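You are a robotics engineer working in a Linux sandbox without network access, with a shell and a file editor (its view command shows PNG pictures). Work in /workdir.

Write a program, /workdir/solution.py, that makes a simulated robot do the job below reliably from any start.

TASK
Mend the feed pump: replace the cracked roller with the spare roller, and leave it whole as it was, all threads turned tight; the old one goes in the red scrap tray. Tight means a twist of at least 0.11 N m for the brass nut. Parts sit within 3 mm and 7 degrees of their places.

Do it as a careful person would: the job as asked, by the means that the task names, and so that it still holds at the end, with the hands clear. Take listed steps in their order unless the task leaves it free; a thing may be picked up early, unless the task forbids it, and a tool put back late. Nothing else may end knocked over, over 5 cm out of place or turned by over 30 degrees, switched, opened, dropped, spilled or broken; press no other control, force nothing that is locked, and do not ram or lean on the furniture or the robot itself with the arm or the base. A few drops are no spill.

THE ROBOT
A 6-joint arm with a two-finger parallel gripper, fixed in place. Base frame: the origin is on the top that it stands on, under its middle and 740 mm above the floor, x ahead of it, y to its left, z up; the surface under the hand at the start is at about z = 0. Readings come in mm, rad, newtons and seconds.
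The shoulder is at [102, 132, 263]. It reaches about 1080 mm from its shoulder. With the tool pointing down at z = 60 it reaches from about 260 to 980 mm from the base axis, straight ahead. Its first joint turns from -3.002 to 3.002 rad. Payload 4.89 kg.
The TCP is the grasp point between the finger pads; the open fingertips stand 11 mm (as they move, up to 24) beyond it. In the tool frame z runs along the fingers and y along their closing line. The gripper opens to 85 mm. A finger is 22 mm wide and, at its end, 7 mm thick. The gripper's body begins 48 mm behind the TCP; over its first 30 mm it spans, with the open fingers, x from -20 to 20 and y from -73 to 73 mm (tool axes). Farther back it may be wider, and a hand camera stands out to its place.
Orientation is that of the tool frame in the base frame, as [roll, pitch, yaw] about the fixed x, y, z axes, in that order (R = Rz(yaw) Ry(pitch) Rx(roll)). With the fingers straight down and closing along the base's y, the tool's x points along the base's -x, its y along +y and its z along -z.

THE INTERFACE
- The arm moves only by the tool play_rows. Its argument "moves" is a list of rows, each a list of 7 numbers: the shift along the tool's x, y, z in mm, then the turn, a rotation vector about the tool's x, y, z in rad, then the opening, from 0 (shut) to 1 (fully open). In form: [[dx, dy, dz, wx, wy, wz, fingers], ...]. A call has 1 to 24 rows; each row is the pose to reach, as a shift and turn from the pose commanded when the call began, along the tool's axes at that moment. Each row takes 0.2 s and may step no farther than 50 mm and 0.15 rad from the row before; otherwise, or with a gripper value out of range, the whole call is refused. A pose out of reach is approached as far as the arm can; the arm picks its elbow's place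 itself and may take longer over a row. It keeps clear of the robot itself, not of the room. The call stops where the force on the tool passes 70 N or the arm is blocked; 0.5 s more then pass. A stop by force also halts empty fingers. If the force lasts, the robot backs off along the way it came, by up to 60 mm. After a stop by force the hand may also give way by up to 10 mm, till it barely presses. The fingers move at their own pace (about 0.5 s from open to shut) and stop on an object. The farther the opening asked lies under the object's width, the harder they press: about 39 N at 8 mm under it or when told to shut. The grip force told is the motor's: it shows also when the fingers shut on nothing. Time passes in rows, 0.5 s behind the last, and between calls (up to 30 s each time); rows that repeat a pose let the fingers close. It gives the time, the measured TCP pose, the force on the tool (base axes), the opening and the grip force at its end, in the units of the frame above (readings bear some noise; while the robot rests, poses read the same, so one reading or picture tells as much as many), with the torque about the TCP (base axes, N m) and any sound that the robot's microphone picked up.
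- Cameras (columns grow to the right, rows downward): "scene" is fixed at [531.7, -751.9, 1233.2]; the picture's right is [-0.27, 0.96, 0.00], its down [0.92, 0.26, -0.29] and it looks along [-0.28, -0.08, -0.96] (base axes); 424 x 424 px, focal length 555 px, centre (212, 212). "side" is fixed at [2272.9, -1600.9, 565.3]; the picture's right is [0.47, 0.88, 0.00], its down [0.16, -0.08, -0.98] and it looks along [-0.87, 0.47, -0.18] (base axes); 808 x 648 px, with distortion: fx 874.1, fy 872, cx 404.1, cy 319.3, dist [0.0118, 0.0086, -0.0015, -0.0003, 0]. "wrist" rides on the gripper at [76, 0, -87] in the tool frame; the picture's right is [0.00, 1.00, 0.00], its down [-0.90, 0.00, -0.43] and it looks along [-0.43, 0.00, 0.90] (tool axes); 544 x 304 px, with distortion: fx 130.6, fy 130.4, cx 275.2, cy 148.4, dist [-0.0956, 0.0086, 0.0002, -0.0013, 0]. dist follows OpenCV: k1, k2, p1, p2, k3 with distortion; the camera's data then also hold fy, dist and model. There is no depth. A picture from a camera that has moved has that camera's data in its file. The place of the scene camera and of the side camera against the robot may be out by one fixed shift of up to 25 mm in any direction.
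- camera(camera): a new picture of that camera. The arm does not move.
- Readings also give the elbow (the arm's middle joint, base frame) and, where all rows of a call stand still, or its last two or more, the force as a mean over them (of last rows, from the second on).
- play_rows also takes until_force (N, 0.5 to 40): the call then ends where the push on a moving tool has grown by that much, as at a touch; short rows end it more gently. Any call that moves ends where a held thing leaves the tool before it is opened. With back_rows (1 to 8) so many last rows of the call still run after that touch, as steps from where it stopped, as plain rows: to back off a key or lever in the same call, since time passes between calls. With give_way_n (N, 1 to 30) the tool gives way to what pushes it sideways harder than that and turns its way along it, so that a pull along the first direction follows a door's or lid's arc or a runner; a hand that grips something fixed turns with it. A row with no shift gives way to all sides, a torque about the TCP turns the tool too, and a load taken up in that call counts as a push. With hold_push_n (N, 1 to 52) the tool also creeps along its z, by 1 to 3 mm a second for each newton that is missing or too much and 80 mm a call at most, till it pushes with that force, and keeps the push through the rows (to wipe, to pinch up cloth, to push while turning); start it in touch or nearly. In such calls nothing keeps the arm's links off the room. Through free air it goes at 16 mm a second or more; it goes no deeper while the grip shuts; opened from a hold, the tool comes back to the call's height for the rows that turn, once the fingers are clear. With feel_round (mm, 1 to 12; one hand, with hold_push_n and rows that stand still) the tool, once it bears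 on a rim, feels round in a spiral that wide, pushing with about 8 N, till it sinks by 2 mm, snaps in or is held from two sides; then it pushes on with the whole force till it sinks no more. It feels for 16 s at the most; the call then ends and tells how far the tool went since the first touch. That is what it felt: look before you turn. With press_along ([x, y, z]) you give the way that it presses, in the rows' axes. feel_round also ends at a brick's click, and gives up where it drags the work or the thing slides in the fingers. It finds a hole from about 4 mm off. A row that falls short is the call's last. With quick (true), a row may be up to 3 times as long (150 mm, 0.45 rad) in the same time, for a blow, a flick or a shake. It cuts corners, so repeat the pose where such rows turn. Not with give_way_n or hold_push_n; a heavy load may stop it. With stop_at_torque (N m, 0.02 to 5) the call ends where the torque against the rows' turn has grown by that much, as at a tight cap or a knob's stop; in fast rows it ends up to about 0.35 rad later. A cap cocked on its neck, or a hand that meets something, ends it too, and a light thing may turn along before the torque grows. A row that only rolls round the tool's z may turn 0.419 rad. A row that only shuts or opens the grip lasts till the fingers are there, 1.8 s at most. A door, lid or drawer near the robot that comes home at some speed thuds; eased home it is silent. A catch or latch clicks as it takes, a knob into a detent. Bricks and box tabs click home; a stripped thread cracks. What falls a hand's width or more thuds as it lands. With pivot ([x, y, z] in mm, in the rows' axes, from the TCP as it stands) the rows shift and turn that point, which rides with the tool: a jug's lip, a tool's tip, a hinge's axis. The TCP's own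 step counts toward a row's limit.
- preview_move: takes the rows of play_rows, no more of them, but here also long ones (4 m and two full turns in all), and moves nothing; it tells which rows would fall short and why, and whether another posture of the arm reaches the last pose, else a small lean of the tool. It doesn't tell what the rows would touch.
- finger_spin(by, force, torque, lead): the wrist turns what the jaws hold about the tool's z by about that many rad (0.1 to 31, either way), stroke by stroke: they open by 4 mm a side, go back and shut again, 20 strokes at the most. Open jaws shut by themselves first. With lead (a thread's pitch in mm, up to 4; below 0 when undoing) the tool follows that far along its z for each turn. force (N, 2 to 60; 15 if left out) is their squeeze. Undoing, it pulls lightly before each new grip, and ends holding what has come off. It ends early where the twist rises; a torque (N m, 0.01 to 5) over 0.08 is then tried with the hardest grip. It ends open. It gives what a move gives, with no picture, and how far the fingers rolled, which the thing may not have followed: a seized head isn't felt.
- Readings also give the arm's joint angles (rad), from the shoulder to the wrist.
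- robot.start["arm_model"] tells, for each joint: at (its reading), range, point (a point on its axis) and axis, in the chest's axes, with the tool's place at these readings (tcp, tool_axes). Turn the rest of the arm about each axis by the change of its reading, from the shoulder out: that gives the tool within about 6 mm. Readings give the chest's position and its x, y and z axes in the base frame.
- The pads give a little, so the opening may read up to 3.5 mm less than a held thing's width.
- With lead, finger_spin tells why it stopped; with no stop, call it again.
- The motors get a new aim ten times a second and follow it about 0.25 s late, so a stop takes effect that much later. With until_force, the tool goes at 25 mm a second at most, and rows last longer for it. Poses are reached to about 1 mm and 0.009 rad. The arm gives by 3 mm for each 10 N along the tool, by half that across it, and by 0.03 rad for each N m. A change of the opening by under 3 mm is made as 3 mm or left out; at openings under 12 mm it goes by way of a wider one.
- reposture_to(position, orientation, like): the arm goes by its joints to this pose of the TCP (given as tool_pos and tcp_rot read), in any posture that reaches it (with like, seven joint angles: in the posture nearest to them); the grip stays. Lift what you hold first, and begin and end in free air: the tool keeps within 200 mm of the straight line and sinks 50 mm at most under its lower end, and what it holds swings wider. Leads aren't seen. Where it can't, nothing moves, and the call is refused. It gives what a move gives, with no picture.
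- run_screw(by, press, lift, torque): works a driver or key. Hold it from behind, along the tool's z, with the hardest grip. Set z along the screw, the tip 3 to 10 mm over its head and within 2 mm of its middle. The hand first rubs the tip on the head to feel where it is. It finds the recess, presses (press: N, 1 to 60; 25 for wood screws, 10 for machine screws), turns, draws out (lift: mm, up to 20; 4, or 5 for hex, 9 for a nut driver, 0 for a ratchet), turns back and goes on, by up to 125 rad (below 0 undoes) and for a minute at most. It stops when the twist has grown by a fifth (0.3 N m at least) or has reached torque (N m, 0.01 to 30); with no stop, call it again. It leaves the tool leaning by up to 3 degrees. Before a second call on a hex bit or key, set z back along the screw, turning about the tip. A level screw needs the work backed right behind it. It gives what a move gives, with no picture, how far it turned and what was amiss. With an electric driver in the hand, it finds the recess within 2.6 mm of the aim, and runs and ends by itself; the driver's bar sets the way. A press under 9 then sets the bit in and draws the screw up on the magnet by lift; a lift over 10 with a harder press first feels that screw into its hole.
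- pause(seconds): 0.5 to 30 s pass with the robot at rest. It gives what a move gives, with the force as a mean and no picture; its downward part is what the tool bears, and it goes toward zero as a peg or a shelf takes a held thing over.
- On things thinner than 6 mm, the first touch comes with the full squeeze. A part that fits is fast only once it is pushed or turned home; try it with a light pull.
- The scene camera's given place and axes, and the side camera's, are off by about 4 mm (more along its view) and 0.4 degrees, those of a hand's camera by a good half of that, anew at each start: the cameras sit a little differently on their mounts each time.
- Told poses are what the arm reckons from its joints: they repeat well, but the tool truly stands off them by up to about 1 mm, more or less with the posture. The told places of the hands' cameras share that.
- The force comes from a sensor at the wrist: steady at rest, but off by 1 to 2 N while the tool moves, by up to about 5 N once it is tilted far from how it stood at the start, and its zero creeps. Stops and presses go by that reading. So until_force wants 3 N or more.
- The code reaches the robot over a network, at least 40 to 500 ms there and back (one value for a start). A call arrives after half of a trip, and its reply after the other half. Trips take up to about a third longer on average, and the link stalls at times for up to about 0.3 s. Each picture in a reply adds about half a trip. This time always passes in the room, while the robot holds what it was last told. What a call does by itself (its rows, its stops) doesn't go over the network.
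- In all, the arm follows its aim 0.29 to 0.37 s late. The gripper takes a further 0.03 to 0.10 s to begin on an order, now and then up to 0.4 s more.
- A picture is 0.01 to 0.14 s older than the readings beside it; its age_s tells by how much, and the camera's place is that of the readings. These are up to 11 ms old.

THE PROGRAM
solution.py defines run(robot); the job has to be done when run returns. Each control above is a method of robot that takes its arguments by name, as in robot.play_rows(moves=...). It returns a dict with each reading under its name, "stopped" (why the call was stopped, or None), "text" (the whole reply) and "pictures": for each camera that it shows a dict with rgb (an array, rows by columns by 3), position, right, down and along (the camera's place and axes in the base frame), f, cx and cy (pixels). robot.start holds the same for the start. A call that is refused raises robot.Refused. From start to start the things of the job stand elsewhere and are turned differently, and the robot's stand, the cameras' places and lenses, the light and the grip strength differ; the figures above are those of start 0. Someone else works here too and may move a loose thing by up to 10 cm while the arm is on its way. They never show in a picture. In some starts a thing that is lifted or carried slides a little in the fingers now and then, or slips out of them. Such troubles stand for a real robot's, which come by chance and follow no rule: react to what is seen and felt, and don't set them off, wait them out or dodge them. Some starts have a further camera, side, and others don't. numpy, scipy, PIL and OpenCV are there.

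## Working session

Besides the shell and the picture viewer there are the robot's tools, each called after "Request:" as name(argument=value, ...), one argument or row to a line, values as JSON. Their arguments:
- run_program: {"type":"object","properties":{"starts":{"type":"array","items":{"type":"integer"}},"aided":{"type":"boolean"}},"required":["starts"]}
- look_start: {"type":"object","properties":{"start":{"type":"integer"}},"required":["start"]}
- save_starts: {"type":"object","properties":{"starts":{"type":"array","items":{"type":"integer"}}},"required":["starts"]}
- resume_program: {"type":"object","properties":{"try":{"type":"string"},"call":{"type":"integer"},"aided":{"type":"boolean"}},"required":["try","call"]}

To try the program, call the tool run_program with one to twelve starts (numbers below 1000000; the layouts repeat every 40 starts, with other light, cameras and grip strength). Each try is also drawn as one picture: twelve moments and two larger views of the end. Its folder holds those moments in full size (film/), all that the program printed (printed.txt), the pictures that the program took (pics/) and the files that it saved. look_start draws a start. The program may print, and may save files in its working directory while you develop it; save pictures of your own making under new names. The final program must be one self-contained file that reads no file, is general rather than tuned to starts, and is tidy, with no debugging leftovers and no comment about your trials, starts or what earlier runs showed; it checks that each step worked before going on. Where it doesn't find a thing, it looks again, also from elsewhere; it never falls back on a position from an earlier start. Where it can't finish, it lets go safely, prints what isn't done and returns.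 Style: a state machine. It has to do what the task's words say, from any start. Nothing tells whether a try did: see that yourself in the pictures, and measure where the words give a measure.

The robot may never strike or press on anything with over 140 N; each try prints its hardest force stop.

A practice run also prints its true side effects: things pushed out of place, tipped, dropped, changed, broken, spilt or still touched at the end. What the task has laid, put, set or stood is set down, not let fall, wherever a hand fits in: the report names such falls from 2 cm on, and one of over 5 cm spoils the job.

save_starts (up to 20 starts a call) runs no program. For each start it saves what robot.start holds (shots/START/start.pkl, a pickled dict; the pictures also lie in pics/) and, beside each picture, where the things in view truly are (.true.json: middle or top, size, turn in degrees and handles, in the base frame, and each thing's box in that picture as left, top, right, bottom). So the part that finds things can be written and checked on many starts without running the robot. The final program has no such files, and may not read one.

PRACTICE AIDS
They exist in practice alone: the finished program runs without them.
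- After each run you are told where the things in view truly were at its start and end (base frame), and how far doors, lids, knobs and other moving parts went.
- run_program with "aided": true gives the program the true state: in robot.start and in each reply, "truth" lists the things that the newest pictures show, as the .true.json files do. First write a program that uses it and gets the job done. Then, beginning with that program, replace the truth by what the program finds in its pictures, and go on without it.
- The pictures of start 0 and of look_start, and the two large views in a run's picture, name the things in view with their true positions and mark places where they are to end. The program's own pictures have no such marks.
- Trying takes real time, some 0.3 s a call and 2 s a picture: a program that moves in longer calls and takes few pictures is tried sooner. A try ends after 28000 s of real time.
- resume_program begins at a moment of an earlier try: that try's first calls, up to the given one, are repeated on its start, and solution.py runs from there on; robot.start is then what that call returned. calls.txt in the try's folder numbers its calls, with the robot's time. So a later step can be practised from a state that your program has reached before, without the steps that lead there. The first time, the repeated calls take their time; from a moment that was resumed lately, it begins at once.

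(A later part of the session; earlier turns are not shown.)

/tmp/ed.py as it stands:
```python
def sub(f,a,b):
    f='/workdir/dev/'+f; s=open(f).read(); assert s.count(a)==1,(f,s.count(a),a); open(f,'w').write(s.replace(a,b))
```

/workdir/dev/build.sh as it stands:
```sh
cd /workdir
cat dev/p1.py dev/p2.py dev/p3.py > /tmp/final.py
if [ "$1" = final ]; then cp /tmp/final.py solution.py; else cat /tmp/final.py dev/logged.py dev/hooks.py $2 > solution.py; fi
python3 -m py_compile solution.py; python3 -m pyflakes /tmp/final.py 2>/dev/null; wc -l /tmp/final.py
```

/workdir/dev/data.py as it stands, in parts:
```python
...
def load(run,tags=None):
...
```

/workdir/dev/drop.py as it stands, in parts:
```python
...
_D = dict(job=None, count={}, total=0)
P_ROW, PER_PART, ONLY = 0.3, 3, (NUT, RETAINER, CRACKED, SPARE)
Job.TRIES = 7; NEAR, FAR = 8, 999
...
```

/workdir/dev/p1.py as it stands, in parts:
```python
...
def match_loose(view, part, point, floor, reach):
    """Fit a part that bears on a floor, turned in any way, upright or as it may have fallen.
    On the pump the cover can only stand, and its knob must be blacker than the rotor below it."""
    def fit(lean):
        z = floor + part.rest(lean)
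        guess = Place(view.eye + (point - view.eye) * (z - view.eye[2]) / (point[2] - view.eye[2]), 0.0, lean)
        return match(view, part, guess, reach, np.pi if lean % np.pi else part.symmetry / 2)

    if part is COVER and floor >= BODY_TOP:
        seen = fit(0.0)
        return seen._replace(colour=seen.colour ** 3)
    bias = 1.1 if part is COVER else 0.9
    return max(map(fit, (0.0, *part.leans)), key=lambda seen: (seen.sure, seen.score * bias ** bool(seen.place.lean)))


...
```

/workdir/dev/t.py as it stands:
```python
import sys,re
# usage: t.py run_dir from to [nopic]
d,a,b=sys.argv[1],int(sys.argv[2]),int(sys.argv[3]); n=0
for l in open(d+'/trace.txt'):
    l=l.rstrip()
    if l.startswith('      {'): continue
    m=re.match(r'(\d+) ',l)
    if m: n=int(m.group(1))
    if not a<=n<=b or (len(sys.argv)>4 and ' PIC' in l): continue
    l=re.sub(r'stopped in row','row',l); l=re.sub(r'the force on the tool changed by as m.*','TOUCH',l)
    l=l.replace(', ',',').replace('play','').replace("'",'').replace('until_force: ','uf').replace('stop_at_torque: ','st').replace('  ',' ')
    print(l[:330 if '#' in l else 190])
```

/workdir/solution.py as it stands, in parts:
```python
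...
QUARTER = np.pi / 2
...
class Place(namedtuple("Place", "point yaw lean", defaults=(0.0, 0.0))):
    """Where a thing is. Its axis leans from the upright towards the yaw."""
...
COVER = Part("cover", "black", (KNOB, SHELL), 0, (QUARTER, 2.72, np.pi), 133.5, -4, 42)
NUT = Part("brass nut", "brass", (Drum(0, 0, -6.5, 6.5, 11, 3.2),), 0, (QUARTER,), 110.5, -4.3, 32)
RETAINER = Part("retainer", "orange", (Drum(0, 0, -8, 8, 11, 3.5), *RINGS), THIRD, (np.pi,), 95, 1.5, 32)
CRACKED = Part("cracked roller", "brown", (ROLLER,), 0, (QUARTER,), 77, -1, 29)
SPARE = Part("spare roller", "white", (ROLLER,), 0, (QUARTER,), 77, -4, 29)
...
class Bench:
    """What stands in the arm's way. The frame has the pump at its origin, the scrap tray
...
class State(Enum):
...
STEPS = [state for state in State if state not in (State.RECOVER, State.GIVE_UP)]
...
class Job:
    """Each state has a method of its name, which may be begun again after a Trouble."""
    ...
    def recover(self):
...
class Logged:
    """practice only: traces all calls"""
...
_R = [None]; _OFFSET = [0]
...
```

```bash
cd /workdir && python3 - <<'E'
exec(open('/tmp/ed.py').read())
sub('p1.py','''        return seen._replace(colour=seen.colour ** 3)
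''','''        return seen if seen.colour > 0.95 else seen._replace(colour=0.0)
''')
E
python3 dev/t.py runs/022_start9 328 364 | cut -c1-170 | grep -v "# >\|PIC"; cat runs/022_start9/printed.txt | tail -3; ls runs/022_start9
```

```text
328 1 t507 p[214.2,-759.4,230.2] F[-0.37,-0.28,-2.48] Tz-0.01 w23.1 J0.033 T0.00 cov[-0.7,0.6,55.2]y166t0
329 4 t509 p[76.0,-777.1,230.1] F[0.3,0.1,-1.3] Tz0.01 w23.1 J-0.145 T0.00 cov[-1.0,0.8,55.1]y166t0
330 3 t511 p[75.1,-777.7,118.7] F[0.3,0.1,-1.6] Tz0.0 w23.1 J-0.147 T0.00 cov[-0.4,-0.3,55.7]y166t0
331 5 t513 p[-87.4,-798.0,118.4] F[0.4,-0.4,0.1] Tz0.01 w0.0 J-0.342 T0.01 row 5: the held thing left the tool; the commanded pose is now the measured one
  # TROUBLE the arm stopped on its way (row 5: the held thing left the tool; the commanded pose is now the measured one)
  # STATE recover
332 2 t514 p[-87.3,-797.9,118.3] F[0.75,-0.43,-0.14] Tz0.01 w28.8 J-0.34 T0.01
333 10 t517 p[213.9,-818.4,339.7] F[0.4,0.0,-0.7] Tz0.02 w28.8 J0.033 T0.00
335 4 t519 p[212.1,-833.0,212.8] F[0.2,-0.4,-0.2] Tz0.01 w28.8 J0.03 T0.00
  # M in_seat cover e0.29 c0.28 d[-6.3,-5.4,0.0] err [231.0,29.0,55.0]
337 4 t521 p[213.2,-818.1,340.4] F[0.1,-0.7,-0.7] Tz-0.01 w28.8 J0.031 T0.00
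339 8 t524 p[-27.4,-867.4,158.4] F[0.1,-0.9,-0.5] Tz0.02 w28.8 J-0.248 T0.00
  # M search0.0 cover e0.56 c1.00 d[1.9,0.7,0.0] err [-0.3,0.8,0.0]
  # M search1.6 cover e0.14 c0.81 d[1.0,-2.4,0.0] err [-5.7,32.4,7.0]
  # M search2.7 cover e0.15 c0.33 d[3.0,5.6,0.0] err [-13.3,0.7,3.0]
  # M search3.1 cover e0.15 c0.33 d[-3.3,0.2,0.0] err [-5.6,-1.0,0.0]
  # STATE remove_cover
  # STATE fit_cover
341 7 t527 p[212.3,-833.5,155.7] F[0.3,-0.9,-0.4] Tz0.01 w28.8 J0.03 T0.00
  # M sight brass_nut e0.56 c1.00 d[1.9,-1.5,0.0] err [-0.8,0.9,0.5]
343 7 t530 p[-25.8,-867.1,123.3] F[0.2,-0.3,-0.3] Tz0.0 w28.8 J-0.244 T0.00
  # M locate0.0 cover e0.54 c1.00 d[0.1,-0.1,0.0] err [-0.2,0.7,0.0]
  # M locate1.6 cover e0.11 c0.66 d[5.0,1.1,0.0] err [35.9,18.4,7.0]
  # M locate2.7 cover e0.13 c0.33 d[3.6,4.6,0.0] err [-10.7,7.5,3.0]
  # M locate3.1 cover e0.15 c0.33 d[-6.8,0.9,0.0] err [-7.0,0.2,0.0]
345 2 t532 p[-25.5,-867.1,123.2] F[0.13,-0.32,-0.52] Tz0.01 w42.0 J-0.246 T0.00
346 2 t533 p[-24.7,-790.4,130.3] F[-0.6,-0.3,-0.6] Tz0.01 w42.0 J-0.271 T0.00
  # M take cover e0.33 c1.00 d[-0.2,1.3,0.0] err [-0.4,2.1,0.0]
348 6 t535 p[-25.2,-791.1,116.9] F[0.5,-0.7,-0.1] Tz0.02 w42.0 J-0.271 T0.00
349 6 {uf6} t537 p[-25.0,-791.0,98.2] F[0.2,-0.6,0.0] Tz0.02 w42.0 J-0.271 T0.00 cov[-1.0,-0.1,55.2]y165t0
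350 2 t538 p[-25.0,-791.0,98.4] F[0.26,-0.32,0.32] Tz0.02 w23.1 J-0.271 T0.00 cov[-1.0,-0.1,55.4]y165t0
351 2 t539 p[-24.8,-790.7,118.3] F[-0.3,-0.4,-1.4] Tz0.0 w23.1 J-0.271 T0.00 cov[-1.3,0.7,55.3]y165t0
352 3 t541 p[62.5,-779.4,118.2] F[0.4,-1.0,-1.1] Tz0.01 w23.1 J-0.164 T0.00 cov[-0.5,0.4,55.2]y165t0
353 3 t542 p[62.0,-779.4,230.3] F[0.2,-0.2,-1.6] Tz0.01 w23.1 J-0.164 T0.00 cov[-0.6,0.9,55.3]y165t0
354 4 t544 p[214.6,-758.9,230.0] F[-0.2,-0.5,-1.8] Tz0.02 w23.1 J0.033 T0.00 cov[-1.0,0.3,55.0]y165t0
355 6 t545 p[214.3,-759.0,220.5] F[-0.3,-0.4,-1.2] Tz0.0 w23.1 J0.031 T0.00 cov[-0.9,0.6,55.5]y165t0
356 24 {uf8} t551 p[214.4,-759.2,172.3] F[0.0,-0.3,-1.4] Tz0.03 w23.1 J0.031 T0.00 cov[-0.8,0.5,55.3]y165t0
357 14 {uf8} t554 p[214.3,-759.3,154.5] F[0.0,0.0,0.4] Tz0.03 w23.1 J0.031 T0.00 cov[-0.7,0.6,55.5]y165t0 row 13: TOUCH
358 15 {hold_push_n: 30} t558 p[214.5,-758.9,153.3] F[-0.7,8.52,25.59] Tz0.0 w23.1 J0.031 T0.01 cov[-0.8,0.4,55.3]y165t0
359 2 t560 p[214.5,-758.8,153.3] F[-0.03,-0.13,-0.24] Tz0.03 w42.4 J0.031 T0.00 cov[-1.0,0.4,55.3]y165t0
360 3 t561 p[214.5,-759.1,170.0] F[0.7,-1.0,-1.0] Tz-0.01 w42.4 J0.033 T0.01
361 2 t562 p[214.5,-758.8,185.2] F[-0.3,-0.5,-0.8] Tz0.0 w42.4 J0.031 T0.01
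362 3 t563 p[213.7,-834.4,212.5] F[-0.3,-0.4,-0.8] Tz0.02 w42.4 J0.028 T0.00
  # M in_seat cover e0.41 c1.00 d[-0.2,0.0,0.0] err [-1.0,0.9,0.0]
  # STATE withdraw
364 2 t565 p[213.0,-835.0,280.1] F[0.1,-0.5,-1.1] Tz0.01 w42.4 J0.028 T0.01
Could not press the cover home: the arm stopped on its way (the held thing left the tool)
Could not take the cover off: the arm stopped on its way (stopped in row 5: the held thing left the tool; the commanded pose is now the measured one)
The pump is mended.
calls.txt
film
film.png
pics
printed.txt
shots.jsonl
solution.py
state_144.json
state_193.json
state_218.json
state_281.json
state_331.json
state_40.json
trace.txt
```

```bash
cd /workdir && for s in 9 3 6; do echo == $s; python3 dev/k.py 022_start$s cover | grep -A1 "DROP\|slip\|touch" | grep -v "^--" | sed 's/<[0-9]* arm stopped[^>]*>//g; s/0\.0:.*3\.1:[^ ]*//' | cut -c1-150; done
```

```text
== 9
9  <40 DROP cover [-103.0, -14.0, 210.0]> 
43 h[-4,-60,340] [-119,8,51]t90
85 h[-155,-60,163]   PICK SET_ (97 touch [-315,-38,64])
102 h[-323,-113,164] [-373,-55,51]t90 
110 h[-341,-91,158]   PICK SET_ (122 touch [-240,-39,114])
127 h[-243,-114,123] [-213,-48,43]t0 
136 h[-214,-47,130]  ake:.29/1.00 <144 DROP cover [-101.0, -24.0, 210.0]> 
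148 h[-2,-60,340] [-160,-6,43]t0
163 h[-160,-5,131]  ake:.35/1.00 (173 touch [0,0,156])
179 h[-2,-75,212] [0,0,98]t0 eat:.46/1.00
184 h[-1,0,185]  ake:.34/1.00 SET_ <193 DROP cover [-103.0, -14.0, 210.0]> 
196 h[-2,-58,340] [-323,27,51]t90
248 h[-290,-54,123]   PICK SET_ (261 touch [-240,-40,113])
266 h[-243,-114,123] [-211,-52,43]t0 
273 h[-212,-52,130]  ake:.29/.99 <281 DROP cover [-100.0, -26.0, 210.0]> 
285 h[-2,-59,340] [-179,-62,43]t0
298 h[-180,-62,130]  ake:.31/1.00 (310 touch [-1,0,155])
316 h[0,-76,213] [0,0,98]t0 eat:.43/1.00
321 h[0,0,187]  ake:.37/1.00 SET_ (331 slip [-302,-38,118]) 
334 h[-1,-58,340] [-240,-32,43]t0
347 h[-240,-30,130]  ake:.33/1.00 (357 touch [-1,1,154])
363 h[-1,-74,212] [0,0,98]t0 eat:.41/1.00
== 3
3  <41 DROP cover [-112.0, -14.0, 210.0]> 
44 h[-3,-61,340] [-405,-106,51]t90
73 h[-296,-65,122]   PICK SET_ (88 touch [-87,-162,113])
94 h[-83,-201,123] [-141,-172,43]t0 
103 h[-141,-172,130]  ake:.46/1.00 (115 touch [0,0,154])
121 h[1,-76,214] [0,0,98]t0 eat:.62/1.00
126 h[1,0,186]  ake:.47/1.00 SET_ (138 touch [-324,-42,99])
142 h[-324,-117,124] [-324,-41,43]t0 
149 h[-324,-41,131]  ake:.45/1.00 <159 DROP cover [-112.0, -13.0, 165.0]> 
162 h[-3,-61,340] [-121,12,43]t0
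177 h[-122,12,131]  ake:.43/1.00 <183 DROP cover [-117.0, 13.0, 209.0]> 
186 h[-4,-62,339] [-119,24,43]t0
217 h[-120,23,130]  ake:.46/1.00 <224 DROP cover [-95.0, 20.0, 165.0]> 
227 h[-4,-61,340] [-125,11,43]t0
244 h[-125,11,131]  ake:.43/1.00 (256 touch [0,0,155])
262 h[1,-76,213] [0,1,98]t0 eat:.57/1.00
267 h[0,0,186]  ake:.49/1.00 SET_ (279 touch [-324,-42,99])
283 h[-324,-117,123] [-324,-41,43]t0 
290 h[-324,-41,130]  ake:.47/1.00 (302 touch [0,1,155])
308 h[0,-76,214] [0,1,98]t0 eat:.59/1.00
== 6
6  <40 DROP cover [-75.0, -8.0, 210.0]> 
43 h[-4,-63,341] [-30,-25,122]t14
51 h[-38,-105,213]  0.0:.31/1.00 PICK (56 touch [-40,-34,172]) SET_ <60 DROP cover [-68.0, -33.0, 172.0]> 
63 h[-3,-61,341] [-34,-20,122]t17
73 h[-40,-97,214]  0.0:.29/1.00 PICK (78 touch [-43,-34,171]) SET_ <82 DROP cover [-102.0, -33.0, 171.0]> 
85 h[-4,-61,341] [-34,3,113]t21
91 h[-58,-78,212]  0.0:.28/1.00 PICK (95 touch [-49,1,167]) SET_ (98 slip [-134,-11,202]) 
101 h[-3,-61,340] [-189,-86,43]t156
113 h[-206,-164,124]   PICK SET_ (128 touch [96,-83,94])
132 h[135,-125,164] [122,-122,43]t156  PICK SET_ (142 touch [-164,-111,69])
148 h[-85,-161,164] [-124,-168,51]t90  PICK SET_ (158 touch [-316,-38,64])
163 h[-323,-114,164] [-373,-55,51]t90 
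171 h[-346,-129,158]   PICK SET_ (187 touch [-81,-161,113])
193 h[-84,-161,164] [-37,-153,43]t0 
202 h[-38,-153,131]  ake:.39/1.00 <209 DROP cover [-7.0, -64.0, 210.0]> 
213 h[-3,-61,340] [-14,-191,43]t156
224 h[68,-153,124]   PICK SET_ (239 touch [-336,18,94])
244 h[-324,-113,123] [-336,-39,43]t156  PICK SET_ (258 touch [-163,-111,81])
264 h[-84,-162,164] [-45,-156,43]t156 
268 h[-43,-149,158]   PICK SET_ (278 touch [-164,-111,68])
284 h[-84,-160,164] [-124,-163,51]t90  PICK SET_ (295 touch [-321,-40,113])
299 h[-324,-114,124] [-270,-82,43]t0 
306 h[-271,-81,130]  ake:.36/1.00 (317 touch [-1,0,155])
323 h[-2,-76,213] [-1,1,98]t0 eat:.51/1.00
328 h[-1,1,186]  ake:.39/1.00 SET_ (340 touch [-323,-38,99])
344 h[-324,-114,123] [-323,-39,43]t0 
351 h[-324,-37,130]  ake:.37/1.00 (365 touch [-2,0,155])
371 h[-2,-76,213] [-1,1,98]t0 eat:.49/1.00
376 h[-1,1,186]  ake:.43/1.00 SET_ (388 touch [-323,-38,99])
392 h[-324,-113,123] [-322,-38,43]t0 
399 h[-323,-37,130]  ake:.37/.99 (412 touch [-1,1,155])
418 h[-3,-74,213] [-1,1,98]t0 eat:.48/1.00
```

```bash
cd /workdir && cat dev/mkresume.py; ls runs/022_start2/state* runs/022_start10/state* runs/022_start0/state* | tr '\n' ' '; cat runs/022_start2/state_66.json
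```

```text
"""mkresume.py run n : solution.py that goes on from the recover at call n"""
import sys,json,os
S=json.load(open(f'/workdir/runs/{sys.argv[1]}/state_{sys.argv[2]}.json'))
open('/tmp/resume.py','w').write(f'''
_S = {S!r}
def run(robot):
    _R[0] = robot = Logged(robot); robot.n = {sys.argv[2]}
    job = Job(robot); N = {{p.name: p for p in (COVER, NUT, RETAINER, CRACKED, SPARE)}}
    P = lambda p: Place(np.array(p[0]), p[1], QUARTER if p[2] == 1 else p[2])
    job.mount, job.mat_tint, job.pin, job.in_doubt = np.array(_S['mount']), np.array(_S['tint']), _S['pin'], N.get(_S['doubt'])
    b = job.bench = Bench(P(_S['frame'])); b.pump, b.tray, b.card_foot = P(_S['pump']), np.array(_S['tray']), _S['foot']
    b.fitted, b.loose = {{N[k] for k in _S['fitted']}}, {{N[k]: P(v) for k, v in _S['loose'].items()}}
    job.arm.opening = _S['opening']; robot.axis = (b.frame.point, b.frame.yaw)
    step = _S['step']; _OFFSET[0] = step
    try: job.recover()
    except Trouble as t: print('first recover', t)
    STEPS[:] = STEPS[step:]
    job.run()
''')
os.system('sh /workdir/dev/build.sh dev /tmp/resume.py')
print(S['step'],S['doubt'],S['time'])
runs/022_start0/state_100.json runs/022_start0/state_108.json runs/022_start0/state_41.json runs/022_start0/state_68.json runs/022_start0/state_76.json runs/022_start0/state_84.json runs/022_start0/state_92.json runs/022_start10/state_103.json runs/022_start10/state_122.json runs/022_start10/state_133.json runs/022_start10/state_42.json runs/022_start10/state_62.json runs/022_start10/state_73.json runs/022_start10/state_87.json runs/022_start2/state_113.json runs/022_start2/state_124.json runs/022_start2/state_138.json runs/022_start2/state_66.json runs/022_start2/state_85.json runs/022_start2/state_98.json {"time": 96.8, "step":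 3, "mount": [-0.32614234195722497, 1.5724666475541034, 2.367786498978424, -0.0008967841563883657, 0.001160455918764795, -0.0027482378803228725], "tint": [-0.19175386428833008, 0.14100933074951172], "pin": 0, "doubt": "cover", "frame": [[262.99565016059114, -706.0021778777362, 0.0], 0.0010877558698996204, 0.0], "pump": [[265.2273839744185, -709.6238403800057, 0.0], 0.0010877558698996204, 0.0], "tray": [537.060797178643, -709.7845912502764, 0.0], "foot": 69.0, "fitted": ["cracked roller", "retainer", "brass nut"], "loose": {"spare roller": [[64.72078296407767, -792.4283662225915, 10.0], 0.0, 0.0]}, "opening": 0}
```

```bash
cd /workdir && cat > dev/mkresume.py <<'E'
"""mkresume.py run:n ... : solution.py that goes on from the recover at call n (the state is picked by the time)"""
import sys,json,os
A=[]
for a in sys.argv[1:]:
    r,n=a.split(':'); S=json.load(open(f'/workdir/runs/{r}/state_{n}.json')); S['n']=int(n); A.append(S); print(a,S['step'],S['doubt'],S['time'])
open('/tmp/resume.py','w').write(f'''
_A = {A!r}
def run(robot):
    _S = min(_A, key=lambda S: abs(S['time'] - robot.start['time_s']))
    _R[0] = robot = Logged(robot); robot.n = _S['n']
    job = Job(robot); N = {{p.name: p for p in (COVER, NUT, RETAINER, CRACKED, SPARE)}}
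    P = lambda p: Place(np.array(p[0]), p[1], QUARTER if p[2] == 1 else p[2])
    job.mount, job.mat_tint, job.pin, job.in_doubt = np.array(_S['mount']), np.array(_S['tint']), _S['pin'], N.get(_S['doubt'])
    b = job.bench = Bench(P(_S['frame'])); b.pump, b.tray, b.card_foot = P(_S['pump']), np.array(_S['tray']), _S['foot']
    b.fitted, b.loose = {{N[k] for k in _S['fitted']}}, {{N[k]: P(v) for k, v in _S['loose'].items()}}
    job.arm.opening = _S['opening']; robot.axis = (b.frame.point, b.frame.yaw)
    step = STEPS.index(State.FIT_COVER) if _S['doubt'] == 'cover' else _S['step']; _OFFSET[0] = step
    try: job.recover()
    except Trouble as t: print('first recover', t)
    STEPS[:] = STEPS[step:]
    job.run()
''')
os.system('sh /workdir/dev/build.sh dev /tmp/resume.py')
E
python3 dev/mkresume.py 022_start2:66 022_start10:42 022_start11:41 022_start0:41
```

```text
1364 /tmp/final.py
022_start2:66 3 cover 96.8
022_start10:42 2 cover 67.3
022_start11:41 2 cover 62.3
022_start0:41 2 cover 72.5
```

Request:
resume_program(
  try="022_start2",
  call=66,
  aided=true,
)

```text
start 2: the program ran to its end; ended at 187 s after 50 calls; force stops 0; side effects: none; picture: runs/023_start2/film.png
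truly, at the start (base frame, mm): spare roller middle [64.0, -795.0, 10.0], turned 118.0 degrees; pump roller middle [285.0, -698.0, 77.0], turned 0.0 degrees; pump roller middle [245.0, -698.0, 77.0], turned 0.0 degrees; roller retainer middle [265.0, -715.0, 95.0], turned 0.0 degrees; brass nut middle [265.0, -710.0, 110.0], turned 0.0 degrees; pump cover middle [265.0, -710.0, 98.0], turned 0.0 degrees; cracked roller middle [265.0, -733.0, 77.0], turned 0.0 degrees; red scrap tray inside top [535.0, -715.0, 4.0], turned 0.0 degrees; fermenter leaflet middle [430.0, -513.0, 133.0], turned 180.0 degrees; air sparger middle [126.0, -365.0, 71.0], turned 180.0 degrees; fermenter vessel middle [255.0, -250.0, 68.0], turned -180.0 degrees; harvest tube middle [103.0, -316.0, 63.0], turned -180.0 degrees; head plate middle [565.0, -295.0, 16.0], turned 180.0 degrees; acidity probe middle [79.0, -364.0, 61.0], turned 180.0 degrees; stirrer shaft middle [55.0, -316.0, 72.0], turned -180.0 degrees; feed pump middle [265.0, -716.0, 57.0], turned 0.0 degrees
truly, at the end (base frame, mm): spare roller middle [64.0, -795.0, 10.0], turned 118.0 degrees; pump roller middle [285.0, -698.0, 77.0], turned 0.0 degrees; pump roller middle [245.0, -698.0, 77.0], turned 0.0 degrees; roller retainer middle [265.0, -715.0, 95.0], turned 0.0 degrees; brass nut middle [265.0, -710.0, 110.0], turned 0.0 degrees; pump cover middle [265.0, -710.0, 98.0], turned -89.0 degrees; cracked roller middle [265.0, -733.0, 77.0], turned 0.0 degrees; red scrap tray inside top [535.0, -715.0, 4.0], turned 0.0 degrees; feed pump middle [265.0, -716.0, 57.0], turned 0.0 degrees; fermenter leaflet middle [430.0, -513.0, 133.0], turned 180.0 degrees; scrap tray middle [535.0, -715.0, 11.0], turned 0.0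 degrees; pump leaflet middle [-28.0, -534.0, 133.0], turned 0.0 degrees
The pump is mended.
```

Request:
resume_program(
  try="022_start10",
  call=42,
  aided=true,
)

```text
start 10: the program ran to its end; ended at 172 s after 53 calls; force stops 0; side effects: none; picture: runs/024_start10/film.png
truly, at the start (base frame, mm): spare roller middle [505.0, -660.0, 10.0], turned 170.0 degrees; pump roller middle [589.0, -469.0, 77.0], turned 45.0 degrees; pump roller middle [561.0, -497.0, 77.0], turned 45.0 degrees; roller retainer middle [587.0, -496.0, 95.0], turned 45.0 degrees; brass nut middle [583.0, -492.0, 110.0], turned 45.0 degrees; pump cover middle [583.0, -492.0, 98.0], turned 45.0 degrees; cracked roller middle [600.0, -508.0, 77.0], turned 45.0 degrees; red scrap tray inside top [778.0, -304.0, 4.0], turned 45.0 degrees; air sparger middle [241.0, -346.0, 71.0], turned -135.0 degrees; harvest tube middle [190.0, -327.0, 63.0], turned -135.0 degrees; acidity probe middle [207.0, -378.0, 61.0], turned -135.0 degrees; oxygen probe middle [173.0, -412.0, 61.0], turned -135.0 degrees; stirrer shaft middle [156.0, -361.0, 72.0], turned -135.0 degrees; temperature probe middle [139.0, -446.0, 61.0], turned -135.0 degrees; exhaust condenser middle [122.0, -395.0, 54.0], turned -135.0 degrees; probe holder middle [173.0, -378.0, 18.0], turned -135.0 degrees
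truly, at the end (base frame, mm): spare roller middle [505.0, -660.0, 10.0], turned 170.0 degrees; pump roller middle [589.0, -469.0, 77.0], turned 45.0 degrees; pump roller middle [561.0, -497.0, 77.0], turned 45.0 degrees; roller retainer middle [587.0, -496.0, 95.0], turned 45.0 degrees; brass nut middle [583.0, -492.0, 110.0], turned 45.0 degrees; pump cover middle [583.0, -492.0, 98.0], turned -37.0 degrees; cracked roller middle [599.0, -508.0, 77.0], turned 45.0 degrees; red scrap tray inside top [778.0, -304.0, 4.0], turned 45.0 degrees; feed pump middle [588.0, -496.0, 57.0], turned 45.0 degrees; fermenter leaflet middle [561.0, -236.0, 133.0], turned -135.0 degrees; scrap tray middle [778.0, -304.0, 11.0], turned 45.0 degrees; pump leaflet middle [272.0, -608.0, 133.0], turned 45.0 degrees
The pump is mended.
```

```bash
cd /workdir && cp -r dev/p1.py dev/p2.py dev/p3.py /tmp/ && sed -i 's/^P_ROW, PER_PART, ONLY = 0.3, 3,/P_ROW, PER_PART, ONLY = 0.3, 2,/' dev/drop.py && sh dev/build.sh dev dev/drop.py
```

```text
1364 /tmp/final.py
```

Request:
run_program(
  starts=[13,15,16,18,20,22,24,26],
  aided=true,
)

```text
start 13: the program ran to its end; ended at 1082 s after 563 calls; force stops 0; side effects: none; picture: runs/025_start13/film.png
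truly, at the start (base frame, mm): spare roller middle [95.0, -887.0, 10.0], turned -31.0 degrees; pump roller middle [185.0, -749.0, 77.0], turned 0.0 degrees; pump roller middle [145.0, -749.0, 77.0], turned 0.0 degrees; roller retainer middle [165.0, -766.0, 95.0], turned 0.0 degrees; brass nut middle [165.0, -760.0, 110.0], turned 0.0 degrees; pump cover middle [165.0, -760.0, 98.0], turned 0.0 degrees; cracked roller middle [165.0, -783.0, 77.0], turned 0.0 degrees; red scrap tray inside top [435.0, -765.0, 4.0], turned 0.0 degrees; thumb nut middle [397.0, -200.0, 8.0], turned 180.0 degrees
truly, at the end (base frame, mm): spare roller middle [165.0, -783.0, 77.0], turned -136.0 degrees; pump roller middle [185.0, -748.0, 77.0], turned 0.0 degrees; pump roller middle [146.0, -748.0, 77.0], turned 0.0 degrees; roller retainer middle [170.0, -757.0, 95.0], turned 120.0 degrees; brass nut middle [165.0, -760.0, 110.0], turned 168.0 degrees; pump cover middle [165.0, -760.0, 98.0], turned -11.0 degrees; cracked roller middle [423.0, -783.0, 14.0], turned 1.0 degrees; red scrap tray inside top [435.0, -765.0, 4.0], turned 0.0 degrees; feed pump middle [165.0, -766.0, 57.0], turned 0.0 degrees; fermenter leaflet middle [330.0, -564.0, 133.0], turned 180.0 degrees; scrap tray middle [435.0, -765.0, 11.0], turned 0.0 degrees; pump leaflet middle [-134.0, -595.0, 133.0], turned -4.0 degrees
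Could not unscrew the brass nut: the arm stopped on its way (the held thing left the tool)
Could not lift the retainer off: the arm stopped on its way (the held thing left the tool)
Could not fit the spare roller: the arm stopped on its way (the held thing left the tool)
Could not fit the spare roller: the arm stopped on its way (the held thing left the tool)
Could not put the retainer back: the arm stopped on its way (the held thing left the tool)
Could not put the retainer back: the retainer does not go into its seat
Could not put the retainer back: the arm stopped on its way (stopped in row 1: the held thing left the tool; the commanded pose is now the measured one)
Could not screw the brass nut on tight: the arm stopped on its way (stopped in row 5: the held thing left the tool; the commanded pose is now the measured one)
Could not press the cover home: the arm stopped on its way (stopped in row 3: the held thing left the tool; the commanded pose is now the measured one)
The pump is mended.

start 15: the program ran to its end; ended at 598 s after 359 calls; force stops 0; side effects: none; picture: runs/025_start15/film.png
truly, at the start (base frame, mm): spare roller middle [871.0, -112.0, 10.0], turned 121.0 degrees; pump roller middle [699.0, -165.0, 77.0], turned 90.0 degrees; pump roller middle [699.0, -205.0, 77.0], turned 90.0 degrees; roller retainer middle [716.0, -185.0, 95.0], turned 90.0 degrees; brass nut middle [710.0, -185.0, 110.0], turned 90.0 degrees; pump cover middle [710.0, -185.0, 98.0], turned 90.0 degrees; cracked roller middle [733.0, -185.0, 77.0], turned 90.0 degrees; red scrap tray inside top [715.0, 85.0, 4.0], turned 90.0 degrees; temperature probe middle [364.0, -467.0, 61.0], turned -90.0 degrees; oxygen probe middle [364.0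, -419.0, 61.0], turned -90.0 degrees; stirrer shaft middle [316.0, -395.0, 72.0], turned -90.0 degrees; exhaust condenser middle [316.0, -443.0, 54.0], turned -90.0 degrees; air sparger middle [365.0, -324.0, 71.0], turned -90.0 degrees; harvest tube middle [316.0, -347.0, 63.0], turned -90.0 degrees; acidity probe middle [364.0, -371.0, 61.0], turned -90.0 degrees; pump leaflet middle [548.0, -486.0, 133.0], turned 90.0 degrees
truly, at the end (base frame, mm): spare roller middle [733.0, -185.0, 77.0], turned -61.0 degrees; pump roller middle [699.0, -165.0, 77.0], turned 88.0 degrees; pump roller middle [698.0, -205.0, 77.0], turned 90.0 degrees; roller retainer middle [779.0, -13.0, 8.0], turned -120.0 degrees; brass nut middle [990.0, -125.0, 7.0], turned 135.0 degrees; pump cover middle [742.0, -468.0, 43.0], turned 90.0 degrees; cracked roller middle [731.0, 75.0, 14.0], turned 91.0 degrees; red scrap tray inside top [715.0, 85.0, 4.0], turned 90.0 degrees; scrap tray middle [715.0, 85.0, 11.0], turned 90.0 degrees; feed pump middle [716.0, -185.0, 57.0], turned 90.0 degrees; fermenter leaflet middle [517.0, -16.0, 133.0], turned -90.0 degrees; rotor leaflet middle [570.0, 346.0, 133.0], turned 180.0 degrees
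Could not unscrew the brass nut: the arm stopped on its way (the held thing left the tool)
Could not lift the retainer off: the arm stopped on its way (the held thing left the tool)
Could not fit the spare roller: the arm stopped on its way (the held thing left the tool)
Could not fit the spare roller: the arm stopped on its way (the held thing left the tool)
Could not put the retainer back: there is no room for the arm
Could not free the hand and look round again: the arm fell short of its goal
Could not free the hand and look round again: the arm fell short of its goal
Could not free the hand and look round again: the arm fell short of its goal
Could not free the hand and look round again: the arm fell short of its goal
Could not free the hand and look round again: the arm fell short of its goal
Could not free the hand and look round again: the arm fell short of its goal
Not done: put the retainer back; screw the brass nut on tight; press the cover home; take the hand clear

start 16: the program ran to its end; ended at 333 s after 236 calls; force stops 0; side effects: fp nut on the floor; picture: runs/025_start16/film.png
truly, at the start (base frame, mm): spare roller middle [828.0, -1.0, 10.0], turned -59.0 degrees; pump roller middle [748.0, 185.0, 77.0], turned 90.0 degrees; roller retainer middle [766.0, 165.0, 95.0], turned 90.0 degrees; brass nut middle [760.0, 165.0, 110.0], turned 90.0 degrees; pump cover middle [760.0, 165.0, 98.0], turned 90.0 degrees; cracked roller middle [783.0, 165.0, 77.0], turned 90.0 degrees; red scrap tray inside top [765.0, 435.0, 4.0], turned 90.0 degrees; thumb nut middle [200.0, 397.0, 8.0], turned -90.0 degrees; head plate middle [345.0, 465.0, 16.0], turned -90.0 degrees; fermenter leaflet middle [564.0, 330.0, 133.0],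 turned -90.0 degrees; fermenter vessel middle [300.0, 155.0, 68.0], turned -90.0 degrees; impeller middle [172.0, 215.0, 9.0], turned -90.0 degrees; spacer sleeve middle [165.0, 150.0, 10.0], turned -90.0 degrees; air sparger middle [415.0, 26.0, 71.0], turned -90.0 degrees; harvest tube middle [366.0, 3.0, 63.0], turned -90.0 degrees
truly, at the end (base frame, mm): spare roller middle [828.0, -1.0, 10.0], turned -59.0 degrees; pump roller middle [748.0, 185.0, 77.0], turned 90.0 degrees; roller retainer middle [765.0, 165.0, 95.0], turned 90.0 degrees; brass nut middle [969.0, 100.0, -733.0], turned -144.0 degrees; pump cover middle [791.0, -136.0, 43.0], turned 90.0 degrees; cracked roller middle [783.0, 165.0, 77.0], turned 90.0 degrees; red scrap tray inside top [765.0, 435.0, 4.0], turned 90.0 degrees; feed pump middle [766.0, 165.0, 57.0], turned 90.0 degrees; fermenter leaflet middle [564.0, 330.0, 133.0], turned -90.0 degrees; scrap tray middle [765.0, 435.0, 11.0], turned 90.0 degrees; pump leaflet middle [582.0, -111.0, 133.0], turned 90.0 degrees; air sparger middle [415.0, 26.0, 71.0], turned -90.0 degrees
Could not unscrew the brass nut: the arm stopped on its way (the held thing left the tool)
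Could not free the hand and look round again: the brass nut is not to be seen
Could not free the hand and look round again: the brass nut is not to be seen
Could not free the hand and look round again: the brass nut is not to be seen
Could not free the hand and look round again: the brass nut is not to be seen
Could not free the hand and look round again: the brass nut is not to be seen
Could not free the hand and look round again: the brass nut is not to be seen
Not done: unscrew the brass nut; lift the retainer off; put the cracked roller in the scrap tray; fit the spare roller; put the retainer back; screw the brass nut on tight; press the cover home; take the hand clear

start 18: the program ran to its end; ended at 1650 s after 627 calls; force stops 0; side effects: none; picture: runs/025_start18/film.png
truly, at the start (base frame, mm): spare roller middle [72.0, -873.0, 10.0], turned -15.0 degrees; pump roller middle [185.0, -749.0, 77.0], turned 0.0 degrees; pump roller middle [145.0, -749.0, 77.0], turned 0.0 degrees; roller retainer middle [165.0, -766.0, 95.0], turned 0.0 degrees; brass nut middle [165.0, -760.0, 110.0], turned 0.0 degrees; pump cover middle [165.0, -760.0, 98.0], turned 0.0 degrees; cracked roller middle [165.0, -783.0, 77.0], turned 0.0 degrees; red scrap tray inside top [435.0, -765.0, 4.0], turned 0.0 degrees; pump leaflet middle [-114.0, -560.0, 133.0], turned -3.0 degrees; feed pump middle [165.0, -766.0, 57.0], turned 0.0 degrees; oxygen probe middle [-69.0, -414.0, 61.0], turned 180.0 degrees; air sparger middle [26.0, -415.0, 71.0], turned 180.0 degrees; acidity probe middle [-21.0, -414.0, 61.0], turned 180.0 degrees
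truly, at the end (base frame, mm): spare roller middle [165.0, -782.0, 77.0], turned -17.0 degrees; pump roller middle [185.0, -747.0, 77.0], turned -13.0 degrees; pump roller middle [145.0, -748.0, 77.0], turned -1.0 degrees; roller retainer middle [165.0, -764.0, 95.0], turned 0.0 degrees; brass nut middle [165.0, -758.0, 109.0], turned 154.0 degrees; pump cover middle [165.0, -758.0, 98.0], turned 1.0 degrees; cracked roller middle [422.0, -780.0, 13.0], turned 179.0 degrees; red scrap tray inside top [435.0, -765.0, 4.0], turned 0.0 degrees; feed pump middle [165.0, -764.0, 57.0], turned 1.0 degrees; fermenter leaflet middle [330.0, -561.0, 133.0], turned 179.0 degrees; scrap tray middle [435.0, -765.0, 11.0], turned 0.0 degrees; pump leaflet middle [-114.0, -560.0, 133.0], turned -3.0 degrees
Could not unscrew the brass nut: the arm stopped on its way (stopped in row 1: the held thing left the tool; the commanded pose is now the measured one)
Could not lift the retainer off: the arm stopped on its way (the held thing left the tool)
Could not free the hand and look round again: the retainer is not to be seen
Could not free the hand and look round again: the arm stopped on its way (the held thing left the tool)
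Could not free the hand and look round again: the retainer is not to be seen
Could not free the hand and look round again: the arm stopped on its way (stopped in row 3: the held thing left the tool; the commanded pose is now the measured one)
Could not put the cracked roller in the scrap tray: the arm stopped on its way (the held thing left the tool)
Could not fit the spare roller: the arm stopped on its way (the held thing left the tool)
Could not screw the brass nut on tight: the arm stopped on its way (the held thing left the tool)
Could not screw the brass nut on tight: the arm stopped on its way (the held thing left the tool)
Could not screw the brass nut on tight: the nut does not take the thread
Could not screw the brass nut on tight: the nut does not take the thread
Could not screw the brass nut on tight: the nut does not come tight
Could not screw the brass nut on tight: the nut does not take the thread
The pump is mended.

start 20: the program ran to its end; ended at 786 s after 448 calls; force stops 0; side effects: none; picture: runs/025_start20/film.png
truly, at the start (base frame, mm): spare roller middle [388.0, -715.0, 10.0], turned 100.0 degrees; pump roller middle [235.0, -749.0, 77.0], turned 0.0 degrees; pump roller middle [195.0, -749.0, 77.0], turned 0.0 degrees; roller retainer middle [215.0, -766.0, 95.0], turned 0.0 degrees; brass nut middle [215.0, -760.0, 110.0], turned 0.0 degrees; pump cover middle [215.0, -760.0, 98.0], turned 0.0 degrees; cracked roller middle [215.0, -783.0, 77.0], turned 0.0 degrees; red scrap tray inside top [485.0, -765.0, 4.0], turned 0.0 degrees; fermenter leaflet middle [380.0, -564.0, 133.0], turned 180.0 degrees; air sparger middle [76.0, -415.0, 71.0], turned 180.0 degrees; fermenter vessel middle [205.0,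 -300.0, 68.0], turned -180.0 degrees; harvest tube middle [53.0, -366.0, 63.0], turned -180.0 degrees; acidity probe middle [29.0, -414.0, 61.0], turned 180.0 degrees; stirrer shaft middle [5.0, -366.0, 72.0], turned -180.0 degrees; oxygen probe middle [-19.0, -414.0, 61.0], turned 180.0 degrees; head plate middle [515.0, -345.0, 16.0], turned 180.0 degrees
truly, at the end (base frame, mm): spare roller middle [215.0, -783.0, 77.0], turned 101.0 degrees; pump roller middle [235.0, -749.0, 77.0], turned 0.0 degrees; pump roller middle [195.0, -749.0, 77.0], turned 1.0 degrees; roller retainer middle [215.0, -766.0, 95.0], turned 0.0 degrees; brass nut middle [215.0, -760.0, 110.0], turned 22.0 degrees; pump cover middle [215.0, -760.0, 98.0], turned 0.0 degrees; cracked roller middle [474.0, -781.0, 14.0], turned 174.0 degrees; red scrap tray inside top [485.0, -765.0, 4.0], turned 0.0 degrees; feed pump middle [215.0, -766.0, 57.0], turned 0.0 degrees; fermenter leaflet middle [380.0, -564.0, 133.0], turned 180.0 degrees; scrap tray middle [485.0, -765.0, 11.0], turned 0.0 degrees; pump leaflet middle [-74.0, -555.0, 133.0], turned -1.0 degrees
Could not lift the retainer off: the arm stopped on its way (the held thing left the tool)
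Could not lift the retainer off: the arm stopped on its way (the held thing left the tool)
Could not put the cracked roller in the scrap tray: the arm stopped on its way (the held thing left the tool)
Could not put the cracked roller in the scrap tray: there is no room for the arm
Could not screw the brass nut on tight: the arm stopped on its way (the held thing left the tool)
Could not screw the brass nut on tight: the arm stopped on its way (the held thing left the tool)
The pump is mended.

start 22: the program ran to its end; ended at 328 s after 223 calls; force stops 0; side effects: fp nut on the floor; picture: runs/025_start22/film.png
truly, at the start (base frame, mm): spare roller middle [338.0, -760.0, 10.0], turned 176.0 degrees; pump roller middle [185.0, -749.0, 77.0], turned 0.0 degrees; pump roller middle [145.0, -749.0, 77.0], turned 0.0 degrees; roller retainer middle [165.0, -766.0, 95.0], turned 0.0 degrees; brass nut middle [165.0, -760.0, 110.0], turned 0.0 degrees; pump cover middle [165.0, -760.0, 98.0], turned 0.0 degrees; cracked roller middle [165.0, -783.0, 77.0], turned 0.0 degrees; red scrap tray inside top [435.0, -765.0, 4.0], turned 0.0 degrees; thumb nut middle [397.0, -200.0, 8.0], turned 180.0 degrees; head plate middle [465.0, -345.0, 16.0], turned 180.0 degrees; impeller middle [215.0, -172.0, 9.0], turned 180.0 degrees; fermenter vessel middle [155.0, -300.0, 68.0], turned -180.0 degrees; fermenter leaflet middle [330.0, -564.0, 133.0], turned 180.0 degrees; spacer sleeve middle [150.0, -165.0, 10.0], turned 180.0 degrees; impeller middle [85.0, -172.0, 9.0], turned 180.0 degrees; air sparger middle [26.0, -415.0, 71.0], turned 180.0 degrees
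truly, at the end (base frame, mm): spare roller middle [338.0, -760.0, 10.0], turned 176.0 degrees; pump roller middle [185.0, -748.0, 77.0], turned 0.0 degrees; pump roller middle [145.0, -748.0, 77.0], turned 0.0 degrees; roller retainer middle [165.0, -766.0, 95.0], turned 0.0 degrees; brass nut middle [-208.0, -1268.0, -729.0], turned -150.0 degrees; pump cover middle [-135.0, -790.0, 43.0], turned 0.0 degrees; cracked roller middle [165.0, -783.0, 77.0], turned 0.0 degrees; red scrap tray inside top [435.0, -765.0, 4.0], turned 0.0 degrees; feed pump middle [165.0, -766.0, 57.0], turned 0.0 degrees; fermenter leaflet middle [330.0, -564.0, 133.0], turned 180.0 degrees; scrap tray middle [435.0, -765.0, 11.0], turned 0.0 degrees; pump leaflet middle [-130.0, -604.0, 133.0], turned 2.0 degrees; air sparger middle [26.0, -415.0, 71.0], turned 180.0 degrees
Could not unscrew the brass nut: the arm stopped on its way (the held thing left the tool)
Could not free the hand and look round again: the brass nut is not to be seen
Could not free the hand and look round again: the brass nut is not to be seen
Could not free the hand and look round again: the brass nut is not to be seen
Could not free the hand and look round again: the brass nut is not to be seen
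Could not free the hand and look round again: the brass nut is not to be seen
Could not free the hand and look round again: the brass nut is not to be seen
Not done: unscrew the brass nut; lift the retainer off; put the cracked roller in the scrap tray; fit the spare roller; put the retainer back; screw the brass nut on tight; press the cover home; take the hand clear

start 24: the program ran to its end; ended at 1071 s after 549 calls; force stops 0; side effects: none; picture: runs/025_start24/film.png
truly, at the start (base frame, mm): spare roller middle [140.0, -883.0, 10.0], turned 149.0 degrees; pump roller middle [185.0, -749.0, 77.0], turned 0.0 degrees; pump roller middle [145.0, -749.0, 77.0], turned 0.0 degrees; roller retainer middle [165.0, -766.0, 95.0], turned 0.0 degrees; brass nut middle [165.0, -760.0, 110.0], turned 0.0 degrees; pump cover middle [165.0, -760.0, 98.0], turned 0.0 degrees; cracked roller middle [165.0, -783.0, 77.0], turned 0.0 degrees; red scrap tray inside top [435.0, -765.0, 4.0], turned 0.0 degrees; thumb nut middle [397.0, -200.0, 8.0], turned 180.0 degrees; head plate middle [465.0, -345.0, 16.0], turned 180.0 degrees; fermenter vessel middle [155.0, -300.0, 68.0], turned -180.0 degrees; impeller middle [215.0, -172.0, 9.0], turned 180.0 degrees; fermenter leaflet middle [330.0, -564.0, 133.0], turned 180.0 degrees; spacer sleeve middle [150.0, -165.0, 10.0], turned 180.0 degrees; air sparger middle [26.0, -415.0, 71.0], turned 180.0 degrees; harvest tube middle [3.0, -366.0, 63.0], turned -180.0 degrees
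truly, at the end (base frame, mm): 
Could not unscrew the brass nut: the arm stopped on its way (the held thing left the tool)
Could not lift the retainer off: the arm stopped on its way (the held thing left the tool)
Could not lift the retainer off: the arm stopped on its way (the held thing left the tool)
Could not put the cracked roller in the scrap tray: the arm stopped on its way (the held thing left the tool)
Could not screw the brass nut on tight: the nut does not take the thread
Could not free the hand and look round again: the arm stopped on its way (the held thing left the tool)
Could not screw the brass nut on tight: the nut does not take the thread
Could not screw the brass nut on tight: the nut does not take the thread
Could not screw the brass nut on tight: the nut does not take the thread
Could not screw the brass nut on tight: the nut does not take the thread
Could not screw the brass nut on tight: the nut does not take the thread
Not done: screw the brass nut on tight; press the cover home; take the hand clear

start 26: the program ran to its end; ended at 679 s after 381 calls; force stops 0; side effects: none; picture: runs/025_start26/film.png
truly, at the start (base frame, mm): spare roller middle [34.0, -789.0, 10.0], turned 116.0 degrees; pump roller middle [185.0, -749.0, 77.0], turned 0.0 degrees; pump roller middle [145.0, -749.0, 77.0], turned 0.0 degrees; roller retainer middle [165.0, -766.0, 95.0], turned 0.0 degrees; brass nut middle [165.0, -760.0, 110.0], turned 0.0 degrees; pump cover middle [165.0, -760.0, 98.0], turned 0.0 degrees; cracked roller middle [165.0, -783.0, 77.0], turned 0.0 degrees; red scrap tray inside top [435.0, -765.0, 4.0], turned 0.0 degrees; air sparger middle [26.0, -415.0, 71.0], turned 180.0 degrees; harvest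 tube middle [3.0, -366.0, 63.0], turned -180.0 degrees; acidity probe middle [-21.0, -414.0, 61.0], turned 180.0 degrees; stirrer shaft middle [-45.0, -366.0, 72.0], turned -180.0 degrees; oxygen probe middle [-69.0, -414.0, 61.0], turned 180.0 degrees; temperature probe middle [-117.0, -414.0, 61.0], turned 180.0 degrees; exhaust condenser middle [-93.0, -366.0, 54.0], turned -180.0 degrees; fermenter vessel middle [155.0, -300.0, 68.0], turned -180.0 degrees
truly, at the end (base frame, mm): spare roller middle [166.0, -783.0, 77.0], turned 117.0 degrees; pump roller middle [185.0, -749.0, 77.0], turned 1.0 degrees; pump roller middle [146.0, -749.0, 77.0], turned 0.0 degrees; roller retainer middle [166.0, -766.0, 95.0], turned 0.0 degrees; brass nut middle [165.0, -760.0, 110.0], turned 88.0 degrees; pump cover middle [165.0, -760.0, 98.0], turned 1.0 degrees; cracked roller middle [425.0, -782.0, 14.0], turned -60.0 degrees; red scrap tray inside top [435.0, -765.0, 4.0], turned 0.0 degrees; feed pump middle [165.0, -766.0, 57.0], turned 0.0 degrees; fermenter leaflet middle [330.0, -564.0, 133.0], turned 180.0 degrees; scrap tray middle [435.0, -765.0, 11.0], turned 0.0 degrees; pump leaflet middle [-136.0, -577.0, 133.0], turned 3.0 degrees
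Could not unscrew the brass nut: the arm stopped on its way (the held thing left the tool)
Could not lift the retainer off: the arm stopped on its way (the held thing left the tool)
Could not lift the retainer off: the arm stopped on its way (the held thing left the tool)
Could not put the cracked roller in the scrap tray: the arm stopped on its way (the held thing left the tool)
Could not put the cracked roller in the scrap tray: the arm stopped on its way (the held thing left the tool)
Could not screw the brass nut on tight: the arm stopped on its way (the held thing left the tool)
The pump is mended.
```

```bash
cd /workdir; grep -n "TROUBLE" runs/025_start15/trace.txt | sed -n 5,6p; python3 dev/k.py 025_start15 retainer 300 352 | cut -c1-200 | tail -8; python3 dev/t.py runs/025_start15 343 351 | cut -c1-170; echo; python3 dev/k.py 025_start24 nut | grep "DROP\|thread\|t[0-9]" | cut -c1-170 | head -30
```

```text
479:   # TROUBLE there is no room for the arm
485:   # TROUBLE the arm fell short of its goal
15  (302 touch [0,-21,97])
306 h[0,-75,122] [100,-67,8]t180 eat:.62/.98
308 h[0,-76,122]  ght:.55/.99
310 h[99,-136,54]  0.0:.26/.95 3.1:.46/1.00 PICK SET_ (322 touch [173,-69,35])
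326 h[157,-128,52] [153,-54,8]t180 0.0:.28/.94 3.1:.49/1.00 PICK SET_ (338 touch [163,-62,56]) <341 TROUBLE there is no room for the a> <343 arm fell short of its goal> <345 arm fell short of its goal
343 3 t575 p[828.8,9.9,91.2] F[0.3,-1.0,-0.2] Tz-0.12 w31.6 J-0.457 T0.69
  # TROUBLE the arm fell short of its goal
  # STATE recover
344 3 t576 p[829.2,10.3,92.7] F[0.4,-0.1,0.4] Tz-0.04 w31.6 J-0.457 T0.68
345 3 t577 p[829.3,12.2,92.7] F[1.1,-1.3,-0.7] Tz-0.15 w31.6 J-0.461 T0.68
  # TROUBLE the arm fell short of its goal
  # STATE recover
346 3 t577 p[830.1,12.6,95.4] F[1.0,-0.7,-0.6] Tz-0.12 w31.6 J-0.461 T0.68
347 3 t578 p[830.8,12.6,96.6] F[0.4,-0.6,0.0] Tz-0.09 w31.6 J-0.464 T0.68
  # TROUBLE the arm fell short of its goal
  # STATE recover
348 3 t579 p[830.9,13.6,98.3] F[0.4,-0.4,-0.2] Tz-0.08 w31.6 J-0.464 T0.68
349 3 t580 p[829.9,15.0,95.7] F[0.4,-1.0,-0.4] Tz-0.12 w31.6 J-0.463 T0.68
  # TROUBLE the arm fell short of its goal
  # STATE recover
350 3 t581 p[831.5,15.8,100.7] F[0.9,-0.4,-0.7] Tz-0.1 w31.6 J-0.463 T0.67
351 3 t582 p[831.1,17.2,101.7] F[0.1,-0.2,-0.2] Tz-0.01 w31.6 J-0.468 T0.67
  # TROUBLE the arm fell short of its goal
  # STATE recover

24  <106 DROP brass_nut [-112.0, -32.0, 73.> <106 arm stopped on its way (the held t>
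110 h[-4,-58,341] [-224,-20,7]t180
121 h[-2,1,156]  ake:.28/1.00 SET_ <129 DROP retainer [-26.0, -16.0, 140.0> <129 arm stopped on its way (the held t>
139 h[-1,0,156]  ake:.24/.99 SET_ <151 DROP retainer [-140.0, -80.0, 94.0> <151 arm stopped on its way (the held t>
167 h[-1,-23,156]  ake:.20/.97 <177 DROP cracked_roller [103.0, -32.0,> <177 arm stopped on its way (the held t>
279 h[-144,-40,58]  ake:.39/1.00 (291 touch [-3,1,140]) <305 nut does not take the thread> SET_ <309 DROP brass_nut [-69.0, -21.0, 105.> <309 arm stopped on its way (the 
342 h[-145,-37,58]  ake:.34/1.00 (353 touch [-2,0,140]) <367 nut does not take the thread> SET_ (372 touch [-145,-36,26])
385 h[-148,-34,58]  ake:.41/1.00 (396 touch [-3,1,139]) <410 nut does not take the thread> SET_ (415 touch [-145,-36,26])
428 h[-147,-36,58]  ake:.40/1.00 (440 touch [-3,0,139]) <454 nut does not take the thread> SET_ (459 touch [-144,-36,26])
472 h[-148,-35,58]  ake:.38/1.00 (485 touch [-2,1,138]) <499 nut does not take the thread> SET_ (504 touch [-144,-36,26])
517 h[-146,-35,58]  ake:.36/1.00 (527 touch [-2,0,138]) <541 nut does not take the thread> SET_ (546 touch [-145,-36,26])
```

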